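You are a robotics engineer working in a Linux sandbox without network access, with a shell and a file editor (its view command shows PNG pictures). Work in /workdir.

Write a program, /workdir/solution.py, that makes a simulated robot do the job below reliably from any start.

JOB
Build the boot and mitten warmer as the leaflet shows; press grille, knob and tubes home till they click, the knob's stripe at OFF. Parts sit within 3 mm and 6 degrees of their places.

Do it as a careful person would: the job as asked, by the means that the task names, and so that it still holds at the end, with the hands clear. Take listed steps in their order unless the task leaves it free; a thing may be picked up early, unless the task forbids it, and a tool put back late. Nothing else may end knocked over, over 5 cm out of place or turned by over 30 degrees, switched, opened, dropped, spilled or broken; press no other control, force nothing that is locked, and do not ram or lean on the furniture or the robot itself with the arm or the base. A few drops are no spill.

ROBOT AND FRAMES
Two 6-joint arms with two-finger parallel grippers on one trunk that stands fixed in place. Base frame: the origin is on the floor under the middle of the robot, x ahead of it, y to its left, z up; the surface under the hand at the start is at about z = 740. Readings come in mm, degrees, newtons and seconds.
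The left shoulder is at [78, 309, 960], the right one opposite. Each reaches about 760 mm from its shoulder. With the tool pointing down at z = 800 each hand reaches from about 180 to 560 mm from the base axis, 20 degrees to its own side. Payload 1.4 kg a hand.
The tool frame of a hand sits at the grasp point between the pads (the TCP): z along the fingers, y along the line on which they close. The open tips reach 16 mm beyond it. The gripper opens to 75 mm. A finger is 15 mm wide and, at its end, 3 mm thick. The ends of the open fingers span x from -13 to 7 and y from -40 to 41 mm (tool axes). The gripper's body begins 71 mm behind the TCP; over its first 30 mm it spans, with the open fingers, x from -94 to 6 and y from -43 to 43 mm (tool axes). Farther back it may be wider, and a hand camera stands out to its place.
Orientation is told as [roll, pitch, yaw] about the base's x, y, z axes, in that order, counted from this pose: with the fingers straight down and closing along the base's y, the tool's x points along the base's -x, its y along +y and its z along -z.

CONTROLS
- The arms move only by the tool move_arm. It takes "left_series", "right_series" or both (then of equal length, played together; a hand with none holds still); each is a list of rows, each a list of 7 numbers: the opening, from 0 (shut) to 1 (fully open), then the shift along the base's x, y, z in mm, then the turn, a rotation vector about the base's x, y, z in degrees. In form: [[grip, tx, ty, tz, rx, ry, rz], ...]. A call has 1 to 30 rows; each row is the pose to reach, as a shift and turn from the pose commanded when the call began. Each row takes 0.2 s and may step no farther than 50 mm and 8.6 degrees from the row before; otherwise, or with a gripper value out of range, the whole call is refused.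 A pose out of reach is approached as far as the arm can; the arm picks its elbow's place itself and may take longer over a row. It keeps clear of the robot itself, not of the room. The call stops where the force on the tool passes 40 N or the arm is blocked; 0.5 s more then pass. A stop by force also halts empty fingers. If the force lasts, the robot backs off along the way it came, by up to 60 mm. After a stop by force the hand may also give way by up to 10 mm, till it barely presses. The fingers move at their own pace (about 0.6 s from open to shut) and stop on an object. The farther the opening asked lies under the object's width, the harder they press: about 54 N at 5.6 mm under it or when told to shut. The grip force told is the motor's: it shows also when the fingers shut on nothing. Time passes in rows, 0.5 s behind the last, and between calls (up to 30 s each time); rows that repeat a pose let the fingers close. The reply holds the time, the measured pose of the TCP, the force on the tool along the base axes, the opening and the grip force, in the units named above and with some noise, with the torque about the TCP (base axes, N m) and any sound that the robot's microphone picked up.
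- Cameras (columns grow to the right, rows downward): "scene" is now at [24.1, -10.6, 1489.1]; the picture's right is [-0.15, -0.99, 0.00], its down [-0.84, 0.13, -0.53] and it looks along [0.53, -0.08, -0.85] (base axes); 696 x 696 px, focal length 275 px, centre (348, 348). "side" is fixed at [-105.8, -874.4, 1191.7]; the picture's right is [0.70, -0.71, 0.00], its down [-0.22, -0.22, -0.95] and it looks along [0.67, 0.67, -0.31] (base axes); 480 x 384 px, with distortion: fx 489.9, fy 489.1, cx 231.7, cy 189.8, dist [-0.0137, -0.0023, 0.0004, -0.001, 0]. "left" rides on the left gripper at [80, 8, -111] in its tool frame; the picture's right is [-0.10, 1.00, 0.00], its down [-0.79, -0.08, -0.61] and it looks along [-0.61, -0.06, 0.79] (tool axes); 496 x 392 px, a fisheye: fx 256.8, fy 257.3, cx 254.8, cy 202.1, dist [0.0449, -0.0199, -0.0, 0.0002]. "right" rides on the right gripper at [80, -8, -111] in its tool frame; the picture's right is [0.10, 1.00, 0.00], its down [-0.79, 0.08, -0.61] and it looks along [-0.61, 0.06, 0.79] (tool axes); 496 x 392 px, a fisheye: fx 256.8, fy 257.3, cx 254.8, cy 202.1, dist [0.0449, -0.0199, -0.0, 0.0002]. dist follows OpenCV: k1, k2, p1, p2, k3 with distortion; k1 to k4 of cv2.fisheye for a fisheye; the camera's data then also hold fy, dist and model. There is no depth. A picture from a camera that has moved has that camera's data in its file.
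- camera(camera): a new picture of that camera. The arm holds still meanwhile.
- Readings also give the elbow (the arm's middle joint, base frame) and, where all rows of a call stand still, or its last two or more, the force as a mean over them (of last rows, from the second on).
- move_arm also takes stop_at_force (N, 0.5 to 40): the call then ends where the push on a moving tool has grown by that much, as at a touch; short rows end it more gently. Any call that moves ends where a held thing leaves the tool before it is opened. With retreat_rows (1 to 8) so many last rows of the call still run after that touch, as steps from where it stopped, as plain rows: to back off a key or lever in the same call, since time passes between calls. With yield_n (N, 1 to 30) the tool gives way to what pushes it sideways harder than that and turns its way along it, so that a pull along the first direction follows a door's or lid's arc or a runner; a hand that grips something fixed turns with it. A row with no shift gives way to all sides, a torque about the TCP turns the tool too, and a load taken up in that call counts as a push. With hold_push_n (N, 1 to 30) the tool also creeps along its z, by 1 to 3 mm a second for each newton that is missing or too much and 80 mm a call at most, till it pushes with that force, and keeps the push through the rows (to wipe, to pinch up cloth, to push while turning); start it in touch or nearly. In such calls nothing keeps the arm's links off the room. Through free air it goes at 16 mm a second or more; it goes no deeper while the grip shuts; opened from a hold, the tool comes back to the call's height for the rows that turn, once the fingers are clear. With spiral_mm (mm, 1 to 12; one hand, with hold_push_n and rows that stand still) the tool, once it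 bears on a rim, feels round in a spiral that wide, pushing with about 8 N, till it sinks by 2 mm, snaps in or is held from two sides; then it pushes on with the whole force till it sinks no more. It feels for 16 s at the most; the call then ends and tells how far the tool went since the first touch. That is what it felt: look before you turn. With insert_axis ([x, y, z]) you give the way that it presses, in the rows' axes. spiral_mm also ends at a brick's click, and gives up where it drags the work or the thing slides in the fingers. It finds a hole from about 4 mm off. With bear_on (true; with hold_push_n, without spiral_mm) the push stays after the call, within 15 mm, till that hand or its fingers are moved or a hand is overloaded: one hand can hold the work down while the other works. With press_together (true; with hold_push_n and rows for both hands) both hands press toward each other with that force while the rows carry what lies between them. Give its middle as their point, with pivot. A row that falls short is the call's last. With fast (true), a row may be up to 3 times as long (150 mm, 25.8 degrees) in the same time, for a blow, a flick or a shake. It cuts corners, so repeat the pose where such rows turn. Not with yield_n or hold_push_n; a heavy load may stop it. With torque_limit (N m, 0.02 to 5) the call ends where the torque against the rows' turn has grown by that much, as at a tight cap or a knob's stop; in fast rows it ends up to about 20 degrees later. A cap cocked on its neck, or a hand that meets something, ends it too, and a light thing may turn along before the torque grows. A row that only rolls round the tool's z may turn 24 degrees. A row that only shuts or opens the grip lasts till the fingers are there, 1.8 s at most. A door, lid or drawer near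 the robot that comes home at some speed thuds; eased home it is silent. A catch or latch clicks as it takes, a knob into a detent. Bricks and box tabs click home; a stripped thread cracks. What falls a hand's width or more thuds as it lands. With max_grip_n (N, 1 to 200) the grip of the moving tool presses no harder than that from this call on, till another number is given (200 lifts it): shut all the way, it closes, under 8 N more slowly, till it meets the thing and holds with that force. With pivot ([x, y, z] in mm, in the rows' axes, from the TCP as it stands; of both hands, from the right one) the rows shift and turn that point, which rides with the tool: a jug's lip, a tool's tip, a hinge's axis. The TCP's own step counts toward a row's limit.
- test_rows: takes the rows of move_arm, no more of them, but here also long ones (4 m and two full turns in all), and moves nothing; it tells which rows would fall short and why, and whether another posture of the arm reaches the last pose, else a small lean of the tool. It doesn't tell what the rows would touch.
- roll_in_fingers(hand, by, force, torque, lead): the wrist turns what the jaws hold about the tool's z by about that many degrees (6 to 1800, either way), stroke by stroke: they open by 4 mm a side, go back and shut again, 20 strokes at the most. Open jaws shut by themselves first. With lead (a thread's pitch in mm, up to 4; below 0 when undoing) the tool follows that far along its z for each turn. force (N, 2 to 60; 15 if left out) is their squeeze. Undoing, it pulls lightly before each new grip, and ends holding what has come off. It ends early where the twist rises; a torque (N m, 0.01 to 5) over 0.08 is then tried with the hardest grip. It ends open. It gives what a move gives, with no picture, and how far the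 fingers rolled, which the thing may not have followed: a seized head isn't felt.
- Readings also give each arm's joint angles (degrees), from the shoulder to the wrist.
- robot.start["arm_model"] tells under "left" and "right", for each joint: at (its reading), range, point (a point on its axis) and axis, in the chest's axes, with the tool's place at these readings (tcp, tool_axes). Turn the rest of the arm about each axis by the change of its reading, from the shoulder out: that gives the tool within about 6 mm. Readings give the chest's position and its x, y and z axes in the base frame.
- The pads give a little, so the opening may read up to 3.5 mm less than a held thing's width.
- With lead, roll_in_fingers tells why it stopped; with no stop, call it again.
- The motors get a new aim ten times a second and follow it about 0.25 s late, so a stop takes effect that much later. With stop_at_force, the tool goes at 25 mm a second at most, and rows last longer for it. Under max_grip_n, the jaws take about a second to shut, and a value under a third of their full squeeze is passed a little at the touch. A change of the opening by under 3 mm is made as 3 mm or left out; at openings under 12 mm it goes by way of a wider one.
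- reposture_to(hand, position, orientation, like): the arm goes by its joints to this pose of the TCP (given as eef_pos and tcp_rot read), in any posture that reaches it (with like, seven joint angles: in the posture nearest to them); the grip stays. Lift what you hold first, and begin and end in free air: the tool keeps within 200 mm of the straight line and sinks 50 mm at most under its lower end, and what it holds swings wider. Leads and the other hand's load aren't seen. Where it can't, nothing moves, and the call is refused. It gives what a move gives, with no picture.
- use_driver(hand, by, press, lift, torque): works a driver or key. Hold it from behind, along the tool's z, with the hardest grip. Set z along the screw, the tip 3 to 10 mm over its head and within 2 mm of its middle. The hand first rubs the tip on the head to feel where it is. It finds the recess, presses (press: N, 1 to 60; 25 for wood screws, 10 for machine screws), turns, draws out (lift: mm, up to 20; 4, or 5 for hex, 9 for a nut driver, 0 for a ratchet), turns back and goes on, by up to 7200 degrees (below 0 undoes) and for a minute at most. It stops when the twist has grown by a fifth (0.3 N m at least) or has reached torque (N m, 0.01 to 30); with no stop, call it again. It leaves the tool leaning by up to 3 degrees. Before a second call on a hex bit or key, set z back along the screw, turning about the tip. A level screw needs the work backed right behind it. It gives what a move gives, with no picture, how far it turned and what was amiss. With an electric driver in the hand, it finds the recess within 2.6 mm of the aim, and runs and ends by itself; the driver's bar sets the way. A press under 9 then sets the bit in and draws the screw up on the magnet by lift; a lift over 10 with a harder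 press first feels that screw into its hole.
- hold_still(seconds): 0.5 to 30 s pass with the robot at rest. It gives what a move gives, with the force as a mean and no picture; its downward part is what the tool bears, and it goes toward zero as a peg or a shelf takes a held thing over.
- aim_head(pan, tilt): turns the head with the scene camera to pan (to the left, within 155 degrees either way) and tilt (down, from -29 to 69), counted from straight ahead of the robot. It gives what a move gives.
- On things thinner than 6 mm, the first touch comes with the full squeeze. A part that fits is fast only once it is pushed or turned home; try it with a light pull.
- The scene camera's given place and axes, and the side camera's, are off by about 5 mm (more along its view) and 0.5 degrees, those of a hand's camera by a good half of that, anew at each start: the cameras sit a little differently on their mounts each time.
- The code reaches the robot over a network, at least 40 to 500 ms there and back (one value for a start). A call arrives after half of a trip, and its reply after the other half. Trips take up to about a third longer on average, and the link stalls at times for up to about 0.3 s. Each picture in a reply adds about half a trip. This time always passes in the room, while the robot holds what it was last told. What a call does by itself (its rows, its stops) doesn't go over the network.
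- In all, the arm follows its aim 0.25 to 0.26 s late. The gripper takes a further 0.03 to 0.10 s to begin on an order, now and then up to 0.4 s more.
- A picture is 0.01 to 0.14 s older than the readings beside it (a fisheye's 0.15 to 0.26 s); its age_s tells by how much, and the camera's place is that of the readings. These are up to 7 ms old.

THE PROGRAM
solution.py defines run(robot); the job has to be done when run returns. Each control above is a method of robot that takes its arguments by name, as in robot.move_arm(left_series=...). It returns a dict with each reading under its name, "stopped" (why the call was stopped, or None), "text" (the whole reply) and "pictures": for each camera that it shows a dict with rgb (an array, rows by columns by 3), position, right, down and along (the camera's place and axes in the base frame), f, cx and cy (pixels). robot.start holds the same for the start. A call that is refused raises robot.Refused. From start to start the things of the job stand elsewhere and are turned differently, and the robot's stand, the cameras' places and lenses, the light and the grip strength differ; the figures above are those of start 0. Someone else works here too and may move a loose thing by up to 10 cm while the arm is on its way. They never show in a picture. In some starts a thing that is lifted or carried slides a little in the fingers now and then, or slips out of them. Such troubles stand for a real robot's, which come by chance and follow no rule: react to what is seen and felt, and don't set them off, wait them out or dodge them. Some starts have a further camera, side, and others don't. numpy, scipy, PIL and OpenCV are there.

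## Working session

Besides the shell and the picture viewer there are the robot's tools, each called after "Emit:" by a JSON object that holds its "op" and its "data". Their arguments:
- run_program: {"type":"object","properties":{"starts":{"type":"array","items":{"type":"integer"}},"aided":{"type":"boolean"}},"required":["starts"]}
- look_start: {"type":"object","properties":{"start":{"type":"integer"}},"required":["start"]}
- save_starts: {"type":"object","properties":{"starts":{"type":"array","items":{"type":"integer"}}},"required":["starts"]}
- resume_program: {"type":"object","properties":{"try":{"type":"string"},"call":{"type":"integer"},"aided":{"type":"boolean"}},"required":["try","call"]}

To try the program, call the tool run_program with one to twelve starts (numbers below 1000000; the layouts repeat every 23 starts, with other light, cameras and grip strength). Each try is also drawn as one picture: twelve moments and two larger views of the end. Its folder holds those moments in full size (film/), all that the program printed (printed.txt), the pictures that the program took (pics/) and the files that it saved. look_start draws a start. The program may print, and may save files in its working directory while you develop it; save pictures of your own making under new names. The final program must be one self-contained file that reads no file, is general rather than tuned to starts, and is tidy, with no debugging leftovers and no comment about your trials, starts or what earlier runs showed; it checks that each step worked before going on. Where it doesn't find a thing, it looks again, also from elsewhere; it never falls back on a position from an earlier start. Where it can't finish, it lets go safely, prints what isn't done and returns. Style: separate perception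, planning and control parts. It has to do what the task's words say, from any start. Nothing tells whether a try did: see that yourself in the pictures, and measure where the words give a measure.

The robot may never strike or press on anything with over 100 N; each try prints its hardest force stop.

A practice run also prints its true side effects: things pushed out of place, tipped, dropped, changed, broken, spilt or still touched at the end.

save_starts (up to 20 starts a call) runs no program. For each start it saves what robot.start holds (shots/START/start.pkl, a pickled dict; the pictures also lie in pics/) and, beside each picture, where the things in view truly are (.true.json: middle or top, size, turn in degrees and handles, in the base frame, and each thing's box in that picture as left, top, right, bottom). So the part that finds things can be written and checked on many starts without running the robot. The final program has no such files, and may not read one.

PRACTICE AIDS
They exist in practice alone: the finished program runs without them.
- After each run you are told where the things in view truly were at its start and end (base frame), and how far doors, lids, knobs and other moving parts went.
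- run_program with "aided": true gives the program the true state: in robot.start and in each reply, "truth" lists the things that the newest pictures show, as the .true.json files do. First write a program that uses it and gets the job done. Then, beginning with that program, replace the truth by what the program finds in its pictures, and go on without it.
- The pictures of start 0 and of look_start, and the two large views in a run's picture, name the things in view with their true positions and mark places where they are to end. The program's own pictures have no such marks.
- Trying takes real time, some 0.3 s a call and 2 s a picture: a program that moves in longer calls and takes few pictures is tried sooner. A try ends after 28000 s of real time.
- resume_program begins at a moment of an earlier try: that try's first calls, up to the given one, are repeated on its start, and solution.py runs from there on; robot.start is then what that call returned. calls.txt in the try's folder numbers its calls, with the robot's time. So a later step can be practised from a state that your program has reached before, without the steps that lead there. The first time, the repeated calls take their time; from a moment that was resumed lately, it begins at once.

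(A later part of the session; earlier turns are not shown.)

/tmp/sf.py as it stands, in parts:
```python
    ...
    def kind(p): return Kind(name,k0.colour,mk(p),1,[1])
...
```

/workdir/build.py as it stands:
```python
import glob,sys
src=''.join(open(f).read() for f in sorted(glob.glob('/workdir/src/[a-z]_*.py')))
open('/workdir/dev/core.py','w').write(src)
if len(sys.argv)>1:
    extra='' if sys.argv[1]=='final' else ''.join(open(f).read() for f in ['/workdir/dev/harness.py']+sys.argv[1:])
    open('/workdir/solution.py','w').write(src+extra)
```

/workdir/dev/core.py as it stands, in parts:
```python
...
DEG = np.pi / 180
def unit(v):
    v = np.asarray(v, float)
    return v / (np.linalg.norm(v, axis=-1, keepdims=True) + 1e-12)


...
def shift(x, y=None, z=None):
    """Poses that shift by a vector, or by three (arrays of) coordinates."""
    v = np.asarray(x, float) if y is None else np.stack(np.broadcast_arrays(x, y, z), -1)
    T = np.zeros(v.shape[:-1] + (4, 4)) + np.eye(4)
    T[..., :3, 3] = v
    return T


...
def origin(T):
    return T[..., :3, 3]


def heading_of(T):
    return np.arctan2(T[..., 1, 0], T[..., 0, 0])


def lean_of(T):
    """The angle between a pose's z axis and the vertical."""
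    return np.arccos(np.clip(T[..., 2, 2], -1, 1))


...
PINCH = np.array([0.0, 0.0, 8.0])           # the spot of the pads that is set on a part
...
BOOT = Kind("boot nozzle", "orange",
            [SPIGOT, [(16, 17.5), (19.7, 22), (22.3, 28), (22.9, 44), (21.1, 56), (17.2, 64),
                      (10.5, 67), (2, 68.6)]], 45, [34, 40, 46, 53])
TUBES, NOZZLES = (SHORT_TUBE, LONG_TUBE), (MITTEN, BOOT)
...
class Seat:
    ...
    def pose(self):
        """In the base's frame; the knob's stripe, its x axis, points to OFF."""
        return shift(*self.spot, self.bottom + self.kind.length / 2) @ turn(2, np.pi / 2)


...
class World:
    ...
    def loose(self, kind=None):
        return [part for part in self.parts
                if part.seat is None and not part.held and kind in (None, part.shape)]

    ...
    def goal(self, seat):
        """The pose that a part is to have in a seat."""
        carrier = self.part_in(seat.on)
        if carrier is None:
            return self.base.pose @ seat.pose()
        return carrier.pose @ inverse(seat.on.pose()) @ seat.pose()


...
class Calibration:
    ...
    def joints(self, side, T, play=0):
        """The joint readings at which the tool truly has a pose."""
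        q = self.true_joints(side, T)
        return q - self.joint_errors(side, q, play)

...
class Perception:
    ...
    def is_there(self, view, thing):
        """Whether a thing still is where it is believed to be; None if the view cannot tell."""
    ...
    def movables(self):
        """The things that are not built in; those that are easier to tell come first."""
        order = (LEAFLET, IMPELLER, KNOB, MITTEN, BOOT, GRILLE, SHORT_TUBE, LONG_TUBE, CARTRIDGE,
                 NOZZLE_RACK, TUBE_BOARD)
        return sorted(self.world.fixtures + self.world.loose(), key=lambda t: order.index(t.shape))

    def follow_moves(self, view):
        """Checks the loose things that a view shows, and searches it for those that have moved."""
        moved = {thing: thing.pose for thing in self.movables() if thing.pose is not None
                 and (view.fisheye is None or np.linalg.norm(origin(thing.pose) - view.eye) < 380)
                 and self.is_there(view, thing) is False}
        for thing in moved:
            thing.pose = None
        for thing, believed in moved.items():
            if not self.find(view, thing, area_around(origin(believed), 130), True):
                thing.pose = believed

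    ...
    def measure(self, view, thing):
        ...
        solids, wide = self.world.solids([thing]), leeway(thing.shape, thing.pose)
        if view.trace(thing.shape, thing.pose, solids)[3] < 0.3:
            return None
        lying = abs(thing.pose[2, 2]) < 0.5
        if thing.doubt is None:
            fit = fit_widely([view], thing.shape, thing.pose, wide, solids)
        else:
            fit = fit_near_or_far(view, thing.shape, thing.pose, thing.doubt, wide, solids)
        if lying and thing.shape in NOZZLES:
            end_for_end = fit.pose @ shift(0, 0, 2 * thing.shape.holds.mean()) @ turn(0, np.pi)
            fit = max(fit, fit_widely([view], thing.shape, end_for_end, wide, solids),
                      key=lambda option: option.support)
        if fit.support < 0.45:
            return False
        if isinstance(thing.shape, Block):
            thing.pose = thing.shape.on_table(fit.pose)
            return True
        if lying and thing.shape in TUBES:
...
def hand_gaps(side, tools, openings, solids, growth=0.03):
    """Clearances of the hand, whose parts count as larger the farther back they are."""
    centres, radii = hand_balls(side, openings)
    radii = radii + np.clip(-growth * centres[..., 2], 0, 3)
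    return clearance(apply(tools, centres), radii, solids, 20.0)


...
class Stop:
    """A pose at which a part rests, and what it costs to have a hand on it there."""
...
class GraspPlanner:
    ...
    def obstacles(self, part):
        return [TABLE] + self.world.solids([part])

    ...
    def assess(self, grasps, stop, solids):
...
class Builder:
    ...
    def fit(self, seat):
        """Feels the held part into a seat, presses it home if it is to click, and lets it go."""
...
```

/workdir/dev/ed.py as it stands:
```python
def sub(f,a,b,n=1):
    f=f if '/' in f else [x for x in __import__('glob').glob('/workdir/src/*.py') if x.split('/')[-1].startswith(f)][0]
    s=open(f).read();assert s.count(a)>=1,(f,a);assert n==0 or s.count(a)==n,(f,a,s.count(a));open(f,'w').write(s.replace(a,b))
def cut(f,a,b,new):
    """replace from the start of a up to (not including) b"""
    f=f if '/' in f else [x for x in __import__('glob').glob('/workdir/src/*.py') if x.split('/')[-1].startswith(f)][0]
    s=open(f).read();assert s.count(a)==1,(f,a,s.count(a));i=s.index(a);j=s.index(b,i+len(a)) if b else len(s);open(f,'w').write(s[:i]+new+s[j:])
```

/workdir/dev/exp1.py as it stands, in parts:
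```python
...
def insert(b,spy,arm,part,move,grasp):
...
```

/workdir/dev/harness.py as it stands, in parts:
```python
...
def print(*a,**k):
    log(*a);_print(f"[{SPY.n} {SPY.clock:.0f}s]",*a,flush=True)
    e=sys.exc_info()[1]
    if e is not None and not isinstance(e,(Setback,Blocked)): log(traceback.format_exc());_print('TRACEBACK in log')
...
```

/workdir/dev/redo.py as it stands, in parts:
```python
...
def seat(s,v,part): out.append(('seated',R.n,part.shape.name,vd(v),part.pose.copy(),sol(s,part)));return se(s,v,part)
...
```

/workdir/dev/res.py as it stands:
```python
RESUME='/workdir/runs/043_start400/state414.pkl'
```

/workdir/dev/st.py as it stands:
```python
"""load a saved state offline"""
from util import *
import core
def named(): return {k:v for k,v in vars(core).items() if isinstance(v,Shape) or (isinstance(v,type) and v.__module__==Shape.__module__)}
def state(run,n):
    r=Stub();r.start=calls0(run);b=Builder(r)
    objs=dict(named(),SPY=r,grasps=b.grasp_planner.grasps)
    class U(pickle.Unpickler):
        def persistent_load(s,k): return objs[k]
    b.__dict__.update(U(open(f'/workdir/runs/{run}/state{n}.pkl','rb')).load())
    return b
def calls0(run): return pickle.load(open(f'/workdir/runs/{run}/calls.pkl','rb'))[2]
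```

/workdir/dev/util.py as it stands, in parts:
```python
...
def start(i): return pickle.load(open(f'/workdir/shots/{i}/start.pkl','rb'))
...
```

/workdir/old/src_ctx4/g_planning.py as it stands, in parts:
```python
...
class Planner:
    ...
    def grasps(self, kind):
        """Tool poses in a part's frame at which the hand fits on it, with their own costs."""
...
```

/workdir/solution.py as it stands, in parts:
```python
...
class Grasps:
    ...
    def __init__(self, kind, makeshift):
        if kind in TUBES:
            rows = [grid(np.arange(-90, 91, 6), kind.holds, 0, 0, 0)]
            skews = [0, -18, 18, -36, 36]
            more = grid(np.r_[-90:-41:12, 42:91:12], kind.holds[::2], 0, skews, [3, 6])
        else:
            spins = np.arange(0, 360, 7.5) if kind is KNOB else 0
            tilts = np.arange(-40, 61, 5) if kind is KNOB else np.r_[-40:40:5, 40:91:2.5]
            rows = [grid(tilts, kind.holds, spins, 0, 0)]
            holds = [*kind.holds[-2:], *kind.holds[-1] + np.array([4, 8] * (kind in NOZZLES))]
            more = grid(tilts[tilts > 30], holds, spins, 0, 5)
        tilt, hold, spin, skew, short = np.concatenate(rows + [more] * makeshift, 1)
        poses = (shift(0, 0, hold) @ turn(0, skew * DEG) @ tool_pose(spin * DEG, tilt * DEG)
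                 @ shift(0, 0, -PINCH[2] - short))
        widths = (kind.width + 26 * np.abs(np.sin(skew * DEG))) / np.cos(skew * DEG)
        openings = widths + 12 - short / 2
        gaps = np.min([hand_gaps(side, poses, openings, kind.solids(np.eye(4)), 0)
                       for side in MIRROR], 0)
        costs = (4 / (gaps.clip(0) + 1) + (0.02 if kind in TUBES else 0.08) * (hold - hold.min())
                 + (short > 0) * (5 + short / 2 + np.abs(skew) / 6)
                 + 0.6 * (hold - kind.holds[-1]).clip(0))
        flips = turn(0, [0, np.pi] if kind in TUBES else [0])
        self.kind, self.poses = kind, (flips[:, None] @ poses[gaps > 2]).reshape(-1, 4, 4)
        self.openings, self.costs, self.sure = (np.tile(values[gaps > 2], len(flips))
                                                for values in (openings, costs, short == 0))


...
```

View /workdir/view/a.png

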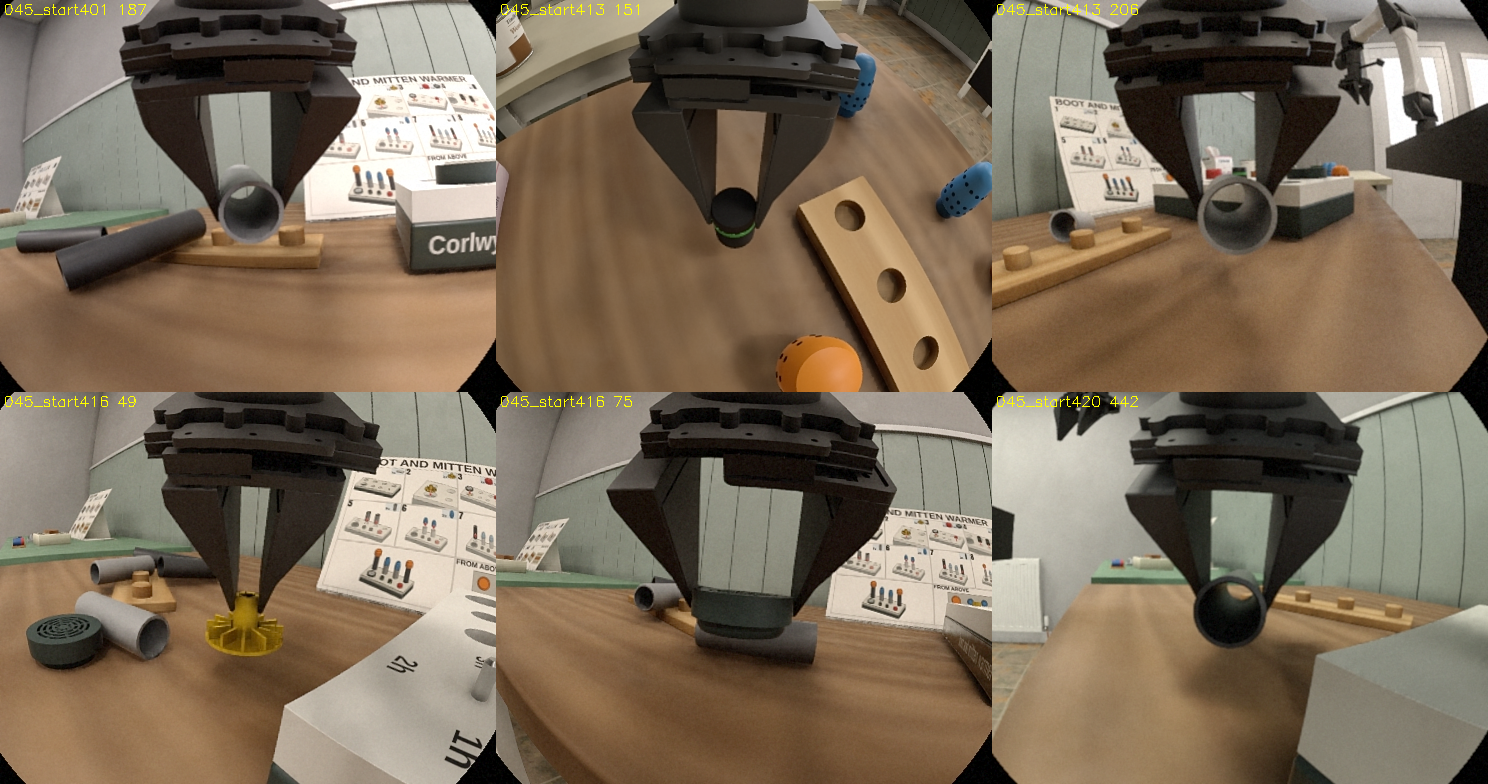

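```bash
cd /workdir/dev; python - <<'E'
from ed import *
cut('f','''        moved = {thing: thing.pose for thing in self.movables() if thing.pose is not None''','''        for thing in moved:''','''        def shows_well(thing):
            way = view.eye - origin(thing.pose)
            return view.fisheye is None or np.linalg.norm(way) < min(380, 2.2 * way[2])

        moved = {thing: thing.pose for thing in self.movables() if thing.pose is not None
                 and shows_well(thing) and self.is_there(view, thing) is False}
''')
sub('f','''        if lying and thing.shape in NOZZLES:
''','''        end_on = abs(unit(view.eye - origin(fit.pose)) @ fit.pose[:3, 2]) > 0.7
        if lying and thing.shape in NOZZLES and not end_on:
''')
E
cd ..; python build.py; cd dev; cat > /tmp/t.py <<'E'
import sys;sys.path.insert(0,'/workdir/dev')
from st import *
import core
def smove(m):
    if m is None: return 'None'
    a,b=m.start@m.grasp,m.goal@m.grasp
    return f"{m.part.shape.name} {m.side} cost {m.cost:.1f} sure {m.sure} from {origin(m.start).round()} lean {180-lean_of(a)/DEG:.0f} hd {heading_of(a)/DEG:.0f} roll {np.degrees(np.arcsin(a[2,1])):.0f} to {m.seat.spot if m.seat else origin(m.goal).round()} lean {180-lean_of(b)/DEG:.0f} hold {origin(m.grasp@shift(PINCH))[2]:.0f} open {m.opening:.0f}"
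for run,n in (('045_start423',430),('043_start400',414)):
    b=state(run,n);p=b.world.loose(BOOT)[0];print(run,origin(p.pose))
    for f in b.world.fixtures: print('  ',origin(f.pose),heading_of(f.pose)/DEG)
    G=b.grasp_planner.grasps(BOOT,True);sol=b.grasp_planner.obstacles(p)
    st=b.grasp_planner.assess(G,Stop(p.pose),sol)
    hold=origin(G.poses@shift(PINCH))[:,2];lean=180-lean_of(G.poses)/DEG
    for k in np.argsort(st.costs[1])[:22]:
        T=st.frames[1,k]@G.poses[k];q=b.calibration.joints('right',T)
        print(f'   cost {st.costs[1,k]:.1f} own {G.costs[k]/2:.1f} hold {hold[k]:.1f} lean {lean[k]:.1f} sure {G.sure[k]} hd {heading_of(T)/DEG:.0f} q',(q/DEG).round(0), 'gap',hand_gaps('right',T,54,sol).round(1))
E
python /tmp/t.py
```

```text
045_start423 [ 790.49 -383.07  774.32]
   [829.11  39.62 870.12] 8.364511678424911
   [ 595.47 -382.85  758.  ] 90.51363167189523
   [592.35 233.07 752.  ] 86.50722740758087
   cost 13.2 own 7.6 hold 28.8 lean 65.0 sure False hd 173 q [-5. 79. 38. -4. 92. -1.] gap 3.4
   cost 17.6 own 7.6 hold 28.6 lean 67.5 sure False hd 158 q [ -1.  82.  35.  -4. 110.   6.] gap 1.6
   cost 17.8 own 6.2 hold 24.4 lean 70.0 sure False hd 158 q [ -1.  81.  40. -11. 110.   6.] gap 0.3
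   cost 18.6 own 6.2 hold 24.8 lean 65.0 sure False hd 165 q [ -3.  81.  35.  -2. 101.   3.] gap 0.7
   cost 18.7 own 7.6 hold 28.2 lean 72.5 sure False hd 158 q [ -1.  79.  44. -17. 111.   5.] gap 0.2
   cost 19.0 own 7.6 hold 28.4 lean 70.0 sure False hd 158 q [ -1.  80.  40. -11. 110.   6.] gap 0.3
   cost 21.2 own 6.2 hold 24.6 lean 67.5 sure False hd 158 q [ -1.  82.  35.  -5. 110.   6.] gap -0.5
   cost 21.5 own 4.9 hold 20.6 lean 67.5 sure False hd 158 q [ -1.  83.  35.  -5. 110.   6.] gap -1.3
   cost inf own 0.3 hold -0.3 lean 40.0 sure True hd 180 q [ -5.  91.  14. 114.  93.  -6.] gap 20.0
   cost inf own 0.5 hold 5.7 lean 40.0 sure True hd 180 q [ -5.  91.  14. 114.  93.  -6.] gap 20.0
   cost inf own 0.8 hold 11.7 lean 40.0 sure True hd 180 q [ -5.  90.  14. 115.  93.  -6.] gap 20.0
   cost inf own 1.1 hold 18.7 lean 40.0 sure True hd 180 q [ -5.  90.  14. 115.  93.  -6.] gap 20.0
   cost inf own 0.3 hold -0.3 lean 35.0 sure True hd 180 q [ -5.  90.  14. 110.  92.  -6.] gap 20.0
   cost inf own 0.5 hold 5.7 lean 35.0 sure True hd 180 q [ -5.  90.  14. 110.  92.  -6.] gap 20.0
   cost inf own 0.8 hold 11.7 lean 35.0 sure True hd 180 q [ -5.  89.  14. 111.  92.  -6.] gap 20.0
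   cost inf own 1.1 hold 18.7 lean 35.0 sure True hd 180 q [ -5.  89.  14. 111.  92.  -6.] gap 20.0
   cost inf own 0.3 hold -0.3 lean 20.0 sure True hd 180 q [-5. 88. 14. 98. 91. -6.] gap 20.0
   cost inf own 0.5 hold 5.7 lean 20.0 sure True hd 180 q [-5. 87. 14. 98. 91. -6.] gap 20.0
   cost inf own 0.8 hold 11.7 lean 20.0 sure True hd 180 q [-5. 87. 14. 98. 91. -6.] gap 20.0
   cost inf own 1.1 hold 18.7 lean 20.0 sure True hd 180 q [-5. 86. 14. 99. 91. -6.] gap 20.0
   cost inf own 0.3 hold -0.3 lean 15.0 sure True hd 180 q [-5. 87. 14. 93. 91. -7.] gap 20.0
   cost inf own 0.5 hold 5.7 lean 15.0 sure True hd 180 q [-5. 86. 14. 94. 91. -7.] gap 20.0
043_start400 [ 810.09 -375.69  774.32]
   [854.74  46.21 870.23] 7.481580057619294
   [ 615.11 -374.07  758.  ] 89.88426852811752
   [617.59 239.99 752.  ] 85.86530730176474
   cost 13.2 own 7.6 hold 28.8 lean 65.0 sure False hd 172 q [-5. 79. 38. -4. 92. -1.] gap 3.3
   cost 18.6 own 7.6 hold 28.6 lean 67.5 sure False hd 157 q [ -1.  81.  36.  -5. 109.   6.] gap 1.2
   cost 18.7 own 6.2 hold 24.4 lean 70.0 sure False hd 157 q [ -1.  80.  41. -11. 109.   5.] gap -0.2
   cost 18.7 own 6.2 hold 24.8 lean 65.0 sure False hd 165 q [ -3.  81.  36.  -3. 100.   3.] gap 0.6
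   cost 19.5 own 7.6 hold 28.2 lean 72.5 sure False hd 157 q [ -1.  79.  45. -17. 110.   4.] gap -0.3
   cost 19.9 own 7.6 hold 28.4 lean 70.0 sure False hd 157 q [ -1.  80.  41. -11. 109.   5.] gap -0.2
   cost 21.8 own 6.2 hold 24.6 lean 67.5 sure False hd 157 q [ -1.  82.  36.  -5. 109.   6.] gap -1.0
   cost inf own 0.3 hold -0.3 lean 40.0 sure True hd -180 q [ -5.  91.  14. 114.  93.  -6.] gap 20.0
   cost inf own 0.3 hold -0.3 lean 30.0 sure True hd -180 q [ -5.  89.  14. 106.  92.  -7.] gap 20.0
   cost inf own 0.5 hold 5.7 lean 40.0 sure True hd -180 q [ -5.  91.  14. 114.  93.  -6.] gap 20.0
   cost inf own 0.8 hold 11.7 lean 40.0 sure True hd -180 q [ -5.  91.  14. 115.  93.  -6.] gap 20.0
   cost inf own 1.1 hold 18.7 lean 40.0 sure True hd -180 q [ -5.  90.  14. 115.  93.  -6.] gap 20.0
   cost inf own 0.3 hold -0.3 lean 35.0 sure True hd -180 q [ -5.  90.  14. 110.  92.  -6.] gap 20.0
   cost inf own 0.5 hold 5.7 lean 35.0 sure True hd -180 q [ -5.  90.  14. 110.  92.  -6.] gap 20.0
   cost inf own 0.8 hold 11.7 lean 35.0 sure True hd -180 q [ -5.  90.  14. 111.  92.  -6.] gap 20.0
   cost inf own 1.1 hold 18.7 lean 35.0 sure True hd -180 q [ -5.  89.  14. 111.  92.  -6.] gap 20.0
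   cost inf own 0.3 hold -0.3 lean 20.0 sure True hd -180 q [-5. 88. 14. 98. 91. -7.] gap 20.0
   cost inf own 0.5 hold 5.7 lean 20.0 sure True hd -180 q [-5. 87. 14. 98. 91. -7.] gap 20.0
   cost inf own 0.8 hold 11.7 lean 20.0 sure True hd -180 q [-5. 87. 14. 98. 91. -7.] gap 20.0
   cost inf own 1.1 hold 18.7 lean 20.0 sure True hd -180 q [-5. 86. 14. 99. 91. -7.] gap 20.0
   cost inf own 0.3 hold -0.3 lean 15.0 sure True hd -180 q [-5. 87. 14. 93. 91. -7.] gap 20.0
   cost inf own 0.5 hold 5.7 lean 15.0 sure True hd -180 q [-5. 87. 14. 94. 91. -7.] gap 20.0
```

```bash
cd /workdir/dev; python - <<'E'
from ed import *
sub('g','+ 0.6 * (hold - kind.holds[-1]).clip(0))','+ 1.5 * (hold - kind.holds[-1]).clip(0))')
E
echo "RESUME='/workdir/runs/045_start423/state443.pkl'" > res.py; cd ..; cat build.py; python build.py dev/res.py; ls -la solution.py
```

```text
import glob,sys
src=''.join(open(f).read() for f in sorted(glob.glob('/workdir/src/[a-z]_*.py')))
open('/workdir/dev/core.py','w').write(src)
if len(sys.argv)>1:
    extra='' if sys.argv[1]=='final' else ''.join(open(f).read() for f in ['/workdir/dev/harness.py']+sys.argv[1:])
    open('/workdir/solution.py','w').write(src+extra)
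-rw-r--r-- 1 agent agent 152350 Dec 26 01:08 solution.py
```

Emit:
{"op": "resume_program", "data": {"try": "045_start423", "call": 443, "aided": true}}

```text
start 423: the program ran to its end; ended at 952 s after 54 calls; force stops 0; side effects: none; picture: runs/046_start423/film.png
truly, at the start (base frame, mm): blower base middle [547.0, -76.0, 773.0], turned -93.0 degrees; fan impeller middle [408.0, -107.0, 753.0], turned -18.0 degrees; charcoal cartridge middle [722.0, -227.0, 760.0], turned -108.0 degrees; charcoal cartridge middle [450.0, -487.0, 760.0], turned -6.0 degrees; boot nozzle middle [474.0, -382.0, 774.0], turned -150.0 degrees; mitten nozzle middle [453.0, -292.0, 779.0], turned 48.0 degrees; mitten nozzle middle [386.0, -396.0, 779.0], turned -75.0 degrees; boot nozzle middle [794.0, -370.0, 774.0], turned 26.0 degrees; long air tube middle [495.0, 311.0, 756.0], turned 23.0 degrees; short air tube middle [538.0, 194.0, 763.0], turned -74.0 degrees; short air tube middle [513.0, 132.0, 756.0], turned 54.0 degrees; long air tube middle [617.0, 302.0, 768.0], turned 63.0 degrees; fan grille middle [411.0, 195.0, 750.0], turned -44.0 degrees; timer knob middle [460.0, -540.0, 749.0], turned 45.0 degrees; tube board middle [600.0, 245.0, 753.0], turned -94.0 degrees
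truly, at the end (base frame, mm): blower base middle [547.0, -76.0, 773.0], turned -93.0 degrees; fan impeller middle [518.0, 20.0, 788.0], turned 24.0 degrees; charcoal cartridge middle [514.0, -53.0, 795.0], turned -149.0 degrees; charcoal cartridge middle [511.0, -110.0, 795.0], turned 36.0 degrees; boot nozzle middle [580.0, -189.0, 927.0], turned -160.0 degrees; mitten nozzle middle [587.0, -41.0, 886.0], turned 37.0 degrees; mitten nozzle middle [583.0, -115.0, 886.0], turned -10.0 degrees; boot nozzle middle [591.0, 33.0, 927.0], turned -45.0 degrees; long air tube middle [591.0, 33.0, 843.0], turned -133.0 degrees; short air tube middle [587.0, -41.0, 820.0], turned -172.0 degrees; short air tube middle [583.0, -115.0, 820.0], turned 178.0 degrees; long air tube middle [579.0, -189.0, 843.0], turned 174.0 degrees; fan grille middle [518.0, 21.0, 799.0], turned 88.0 degrees; timer knob middle [508.0, -179.0, 805.0], turned -94.0 degrees
[497 952s] UNDONE [] real 91s cpu 8s pics 13
```

```bash
cd /workdir; cat runs/046_start423/log.txt | cut -c1-190 | head -50; echo "RESUME='/workdir/runs/045_start423/state430.pkl'" > dev/res.py; python build.py dev/res.py
```

```text
[443   850] supply ======== boot nozzle (real 0s, 0 pics)
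[443   850]  survey 
[443   850]   route: right 106 min gap 10 
[445   854]   look: scene base True sup 0.96 vis 0.67 moved 1.5mm 0.2d surprise 0.9 
[445   854]   is_there: boot nozzle False [ 789.5 -382.3  773.6] lean 0 ERR [39.8 -6.8 10.6] tilt est 0 true 90 
[445   854]  survey: lost: [] 
[445   854]  next_move: boot nozzle right cost 11.9 sure True from [ 749. -375.  763.] lean 50 roll -0 to [ 460. -340.  774.] lean 40 hold 19 open 57 
[448   861]  look: right base False  
[448   861]  measure: boot nozzle True sup 0.66 vis 1.00 moved 4.1mm 1.9d [ 748.7 -374.7  762.5] lean 87 ERR [-0.9  1.  -0.5] tilt est 87 true 90 
[448   861]  next_move: boot nozzle right cost 11.8 sure True from [ 749. -375.  762.] lean 47 roll 7 to [ 460. -340.  774.] lean 40 hold 19 open 57 
[452   871]  look: right base False  
[452   871]  measure: boot nozzle True sup 0.85 vis 1.00 moved 1.6mm 0.7d [ 748.1 -374.8  761. ] lean 86 ERR [-1.6  1.  -2. ] tilt est 86 true 90 
[456   880]  grip: width 43.8 at [-10.8   0.   22.9] ax 39.7 -0.0 
[459   883]  look: right base False  
[459   883]  measure_held: sup 0.81 vis 0.67 moved 0.9mm 0.4d at [-10.6  -0.1  22.1] ax 40.1 -0.2 ERR [-2.2  0.3 -1. ] tilt est 86 true 89 
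[460   883]  look: scene base True sup 0.96 vis 0.67 moved 1.4mm 0.2d surprise 0.8 
[460   883]  put_down 
[463   888]   look: right base False  
[463   888]   measure_held: sup 0.78 vis 0.68 moved 1.3mm 0.2d at [-10.1  -1.   23.2] ax 40.0 -0.1 ERR [-2.7  2.5  1.3] tilt est 0 true 4 
[468   897]   let_go:  
[468   897] supply ======== boot nozzle (real 40s, 6 pics)
[468   897]  survey 
[470   900]   look: scene base True sup 0.97 vis 0.67 moved 1.2mm 0.2d surprise 0.7 
[470   900]  survey: lost: [] 
[470   900]  next_move: boot nozzle right cost 3.3 sure True from [ 460. -339.  774.] lean 50 roll 0 to (-111.0, 38.0) lean 50 hold -0 open 57 
[473   906]  look: right base False  
[473   906]  measure: boot nozzle True sup 0.88 vis 1.00 moved 4.1mm 0.1d [ 462.1 -342.1  775.6] lean 0 ERR [-1.2  0.2  1.6] tilt est 0 true 0 
[473   906]  measure: rack True sup 0.95 vis 0.70 moved 2.4mm 0.1d [ 596.7 -380.8  758. ] lean 0  
[473   906]  next_move: boot nozzle right cost 3.3 sure True from [ 462. -342.  776.] lean 50 roll -0 to (-111.0, 38.0) lean 50 hold -0 open 57 
[477   916]  look: right base False  
[477   916]  measure: boot nozzle True sup 0.76 vis 1.00 moved 0.8mm 0.5d [ 462.5 -342.3  774.9] lean 0 ERR [-0.8 -0.   0.9] tilt est 0 true 0 
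[479   921]  grip: width 44.2 at [-0.3 -0.   7.3] ax -49.9 -0.0 
[482   924]  look: right base False  
[482   924]  measure_held: sup 0.78 vis 0.59 moved 0.5mm 0.9d at [-0.8 -0.1  7.1] ax -48.9 0.1 ERR [-0.8  0.6  1.3] tilt est 1 true 1 
[482   924]  fit 
[482   924]   route: right 124 min gap 15 
[486   932]   look: right base False  
[486   932]   measure_held: sup 0.78 vis 0.59 moved 0.6mm 0.1d at [-0.8  0.   6.9] ax -49.7 0.0 ERR [-0.2  0.5  1. ] tilt est 1 true 2 
[486   932]   measure_seated: long tube True sup 0.94 vis 0.55 moved 0.4mm 0.1d lean 0.1 ERR [-0.2  0.2 -0.3] tilt est 0 true 0 
[488   937]   steer: aim [0. 0.] F 0.0 h -4.5 circ 0 -> [ 0.5  0.4 -1.8] w 44.2 
[489   940]   steer: aim [0.5 0.4] F 0.0 h -12.5 circ 0 -> [  0.3   0.2 -10.4] w 44.2 
[489   940]   mount: seek: True 
[491   942]   let_go:  
[493   944]   look: right base False  
[493   944]   measure_seated: boot nozzle True sup 0.74 vis 0.77 moved 1.5mm 0.2d lean 0.1 ERR [-0.2  0.1  0.5] tilt est 0 true 0 
[493   944] inspect 
[496   948]  look: right base True sup 0.93 vis 0.57 moved 1.5mm 0.3d surprise 1.6 
[496   948]  measure_seated: impeller None sup 0.00 vis 0.00 moved 0.0mm 0.0d lean 0.0 ERR [ 0.   0.6 -0. ] tilt est 0 true 0 
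[496   948]  measure_seated: grille True sup 0.98 vis 0.48 moved 0.3mm 0.0d lean 0.0 ERR [ 0.  -0.4  0.5] tilt est 0 true 0 
[496   948]  measure_seated: knob True sup 0.98 vis 1.00 moved 0.3mm 0.1d lean 0.0 ERR [-0.4 -0.1  0.5] tilt est 0 true 0 yaw err -0.7 
```

Emit:
{"op": "resume_program", "data": {"try": "045_start423", "call": 430, "aided": true}}

```text
start 423: the program ran to its end; ended at 938 s after 59 calls; force stops 0; side effects: none; picture: runs/047_start423/film.png
truly, at the start (base frame, mm): blower base middle [547.0, -76.0, 773.0], turned -93.0 degrees; fan impeller middle [408.0, -107.0, 753.0], turned -18.0 degrees; charcoal cartridge middle [722.0, -227.0, 760.0], turned -108.0 degrees; charcoal cartridge middle [450.0, -487.0, 760.0], turned -6.0 degrees; boot nozzle middle [474.0, -382.0, 774.0], turned -150.0 degrees; mitten nozzle middle [453.0, -292.0, 779.0], turned 48.0 degrees; mitten nozzle middle [386.0, -396.0, 779.0], turned -75.0 degrees; boot nozzle middle [794.0, -370.0, 774.0], turned 26.0 degrees; long air tube middle [495.0, 311.0, 756.0], turned 23.0 degrees; short air tube middle [538.0, 194.0, 763.0], turned -74.0 degrees; short air tube middle [513.0, 132.0, 756.0], turned 54.0 degrees; long air tube middle [617.0, 302.0, 768.0], turned 63.0 degrees; fan grille middle [411.0, 195.0, 750.0], turned -44.0 degrees; timer knob middle [460.0, -540.0, 749.0], turned 45.0 degrees; tube board middle [600.0, 245.0, 753.0], turned -94.0 degrees
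truly, at the end (base frame, mm): blower base middle [547.0, -76.0, 773.0], turned -93.0 degrees; fan impeller middle [518.0, 20.0, 788.0], turned 24.0 degrees; charcoal cartridge middle [514.0, -53.0, 795.0], turned -149.0 degrees; charcoal cartridge middle [511.0, -110.0, 795.0], turned 36.0 degrees; boot nozzle middle [580.0, -189.0, 927.0], turned -160.0 degrees; mitten nozzle middle [587.0, -41.0, 886.0], turned 37.0 degrees; mitten nozzle middle [583.0, -115.0, 886.0], turned -10.0 degrees; boot nozzle middle [590.0, 33.0, 927.0], turned 9.0 degrees; long air tube middle [591.0, 33.0, 843.0], turned -133.0 degrees; short air tube middle [587.0, -41.0, 820.0], turned -172.0 degrees; short air tube middle [583.0, -115.0, 820.0], turned 178.0 degrees; long air tube middle [579.0, -189.0, 843.0], turned 174.0 degrees; fan grille middle [518.0, 21.0, 799.0], turned 88.0 degrees; timer knob middle [508.0, -179.0, 805.0], turned -94.0 degrees
[489 938s] UNDONE [] real 108s cpu 8s pics 14
```

```bash
cd /workdir; cat runs/047_start423/log.txt | cut -c1-190 | head -24
```

```text
[430   826] supply ======== boot nozzle (real 0s, 0 pics)
[430   826]  survey 
[430   826]   route: right 103 min gap 7 
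[432   830]   look: scene base True sup 0.96 vis 0.67 moved 1.6mm 0.2d surprise 0.9 
[432   830]  survey: lost: [] 
[432   830]  next_move: boot nozzle right cost 34.3 sure False from [ 790. -383.  774.] lean 67 roll -0 to [460. 160. 774.] lean 68 hold 21 open 54 
[435   837]  look: right base False  
[435   837]  measure: boot nozzle True sup 0.91 vis 1.00 moved 2.2mm 0.1d [ 788.5 -384.   774. ] lean 0 ERR [-1.2 -2.4 -0. ] tilt est 0 true 0 
[435   837]  next_move: boot nozzle right cost 27.8 sure False from [ 789. -384.  774.] lean 63 roll -0 to [460. 160. 774.] lean 63 hold 21 open 54 
[439   844]  look: right base False  
[439   844]  measure: boot nozzle True sup 0.74 vis 1.00 moved 2.3mm 0.4d [ 789.6 -382.   773.4] lean 0 ERR [-0.1 -0.4 -0.6] tilt est 0 true 0 
[442   851]  grip: width 44.2 at [16.2  0.  21.6] ax -62.4 0.0 
[445   854]  look: right base False  
[445   854]  measure_held: sup 0.84 vis 0.81 moved 1.6mm 0.3d at [14.7  0.  21. ] ax -62.7 -0.1 ERR [-0.4  0.2  0. ] tilt est 2 true 1 
[446   854]  look: scene base True sup 0.96 vis 0.67 moved 1.6mm 0.2d surprise 0.9 
[446   854]  put_down 
[446   854]   route: right 122 min gap 20 
[450   863]   look: right base False  
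[450   863]   measure_held: sup 0.79 vis 0.81 moved 1.0mm 0.1d at [15.2  0.2 21.6] ax -62.3 0.1 ERR [-0.9  1.9  1.1] tilt est 1 true 1 
[455   872]   let_go:  
[455   872] supply ======== boot nozzle (real 50s, 6 pics)
[455   872]  survey 
[455   872]   route: right 143 min gap 8 
[457   879]   look: scene base True sup 0.96 vis 0.67 moved 1.4mm 0.2d surprise 0.8 
```

```bash
cd /workdir; cat dev/full.py; rm -rf dev/src_048; cp -r src dev/src_048; python build.py dev/full.py; awk 'length>100' src/*.py | head; df -h /workdir | tail -1; du -sh runs
```

```text
/dev/vda        252G   15G   68G  18% /
12G	runs
```

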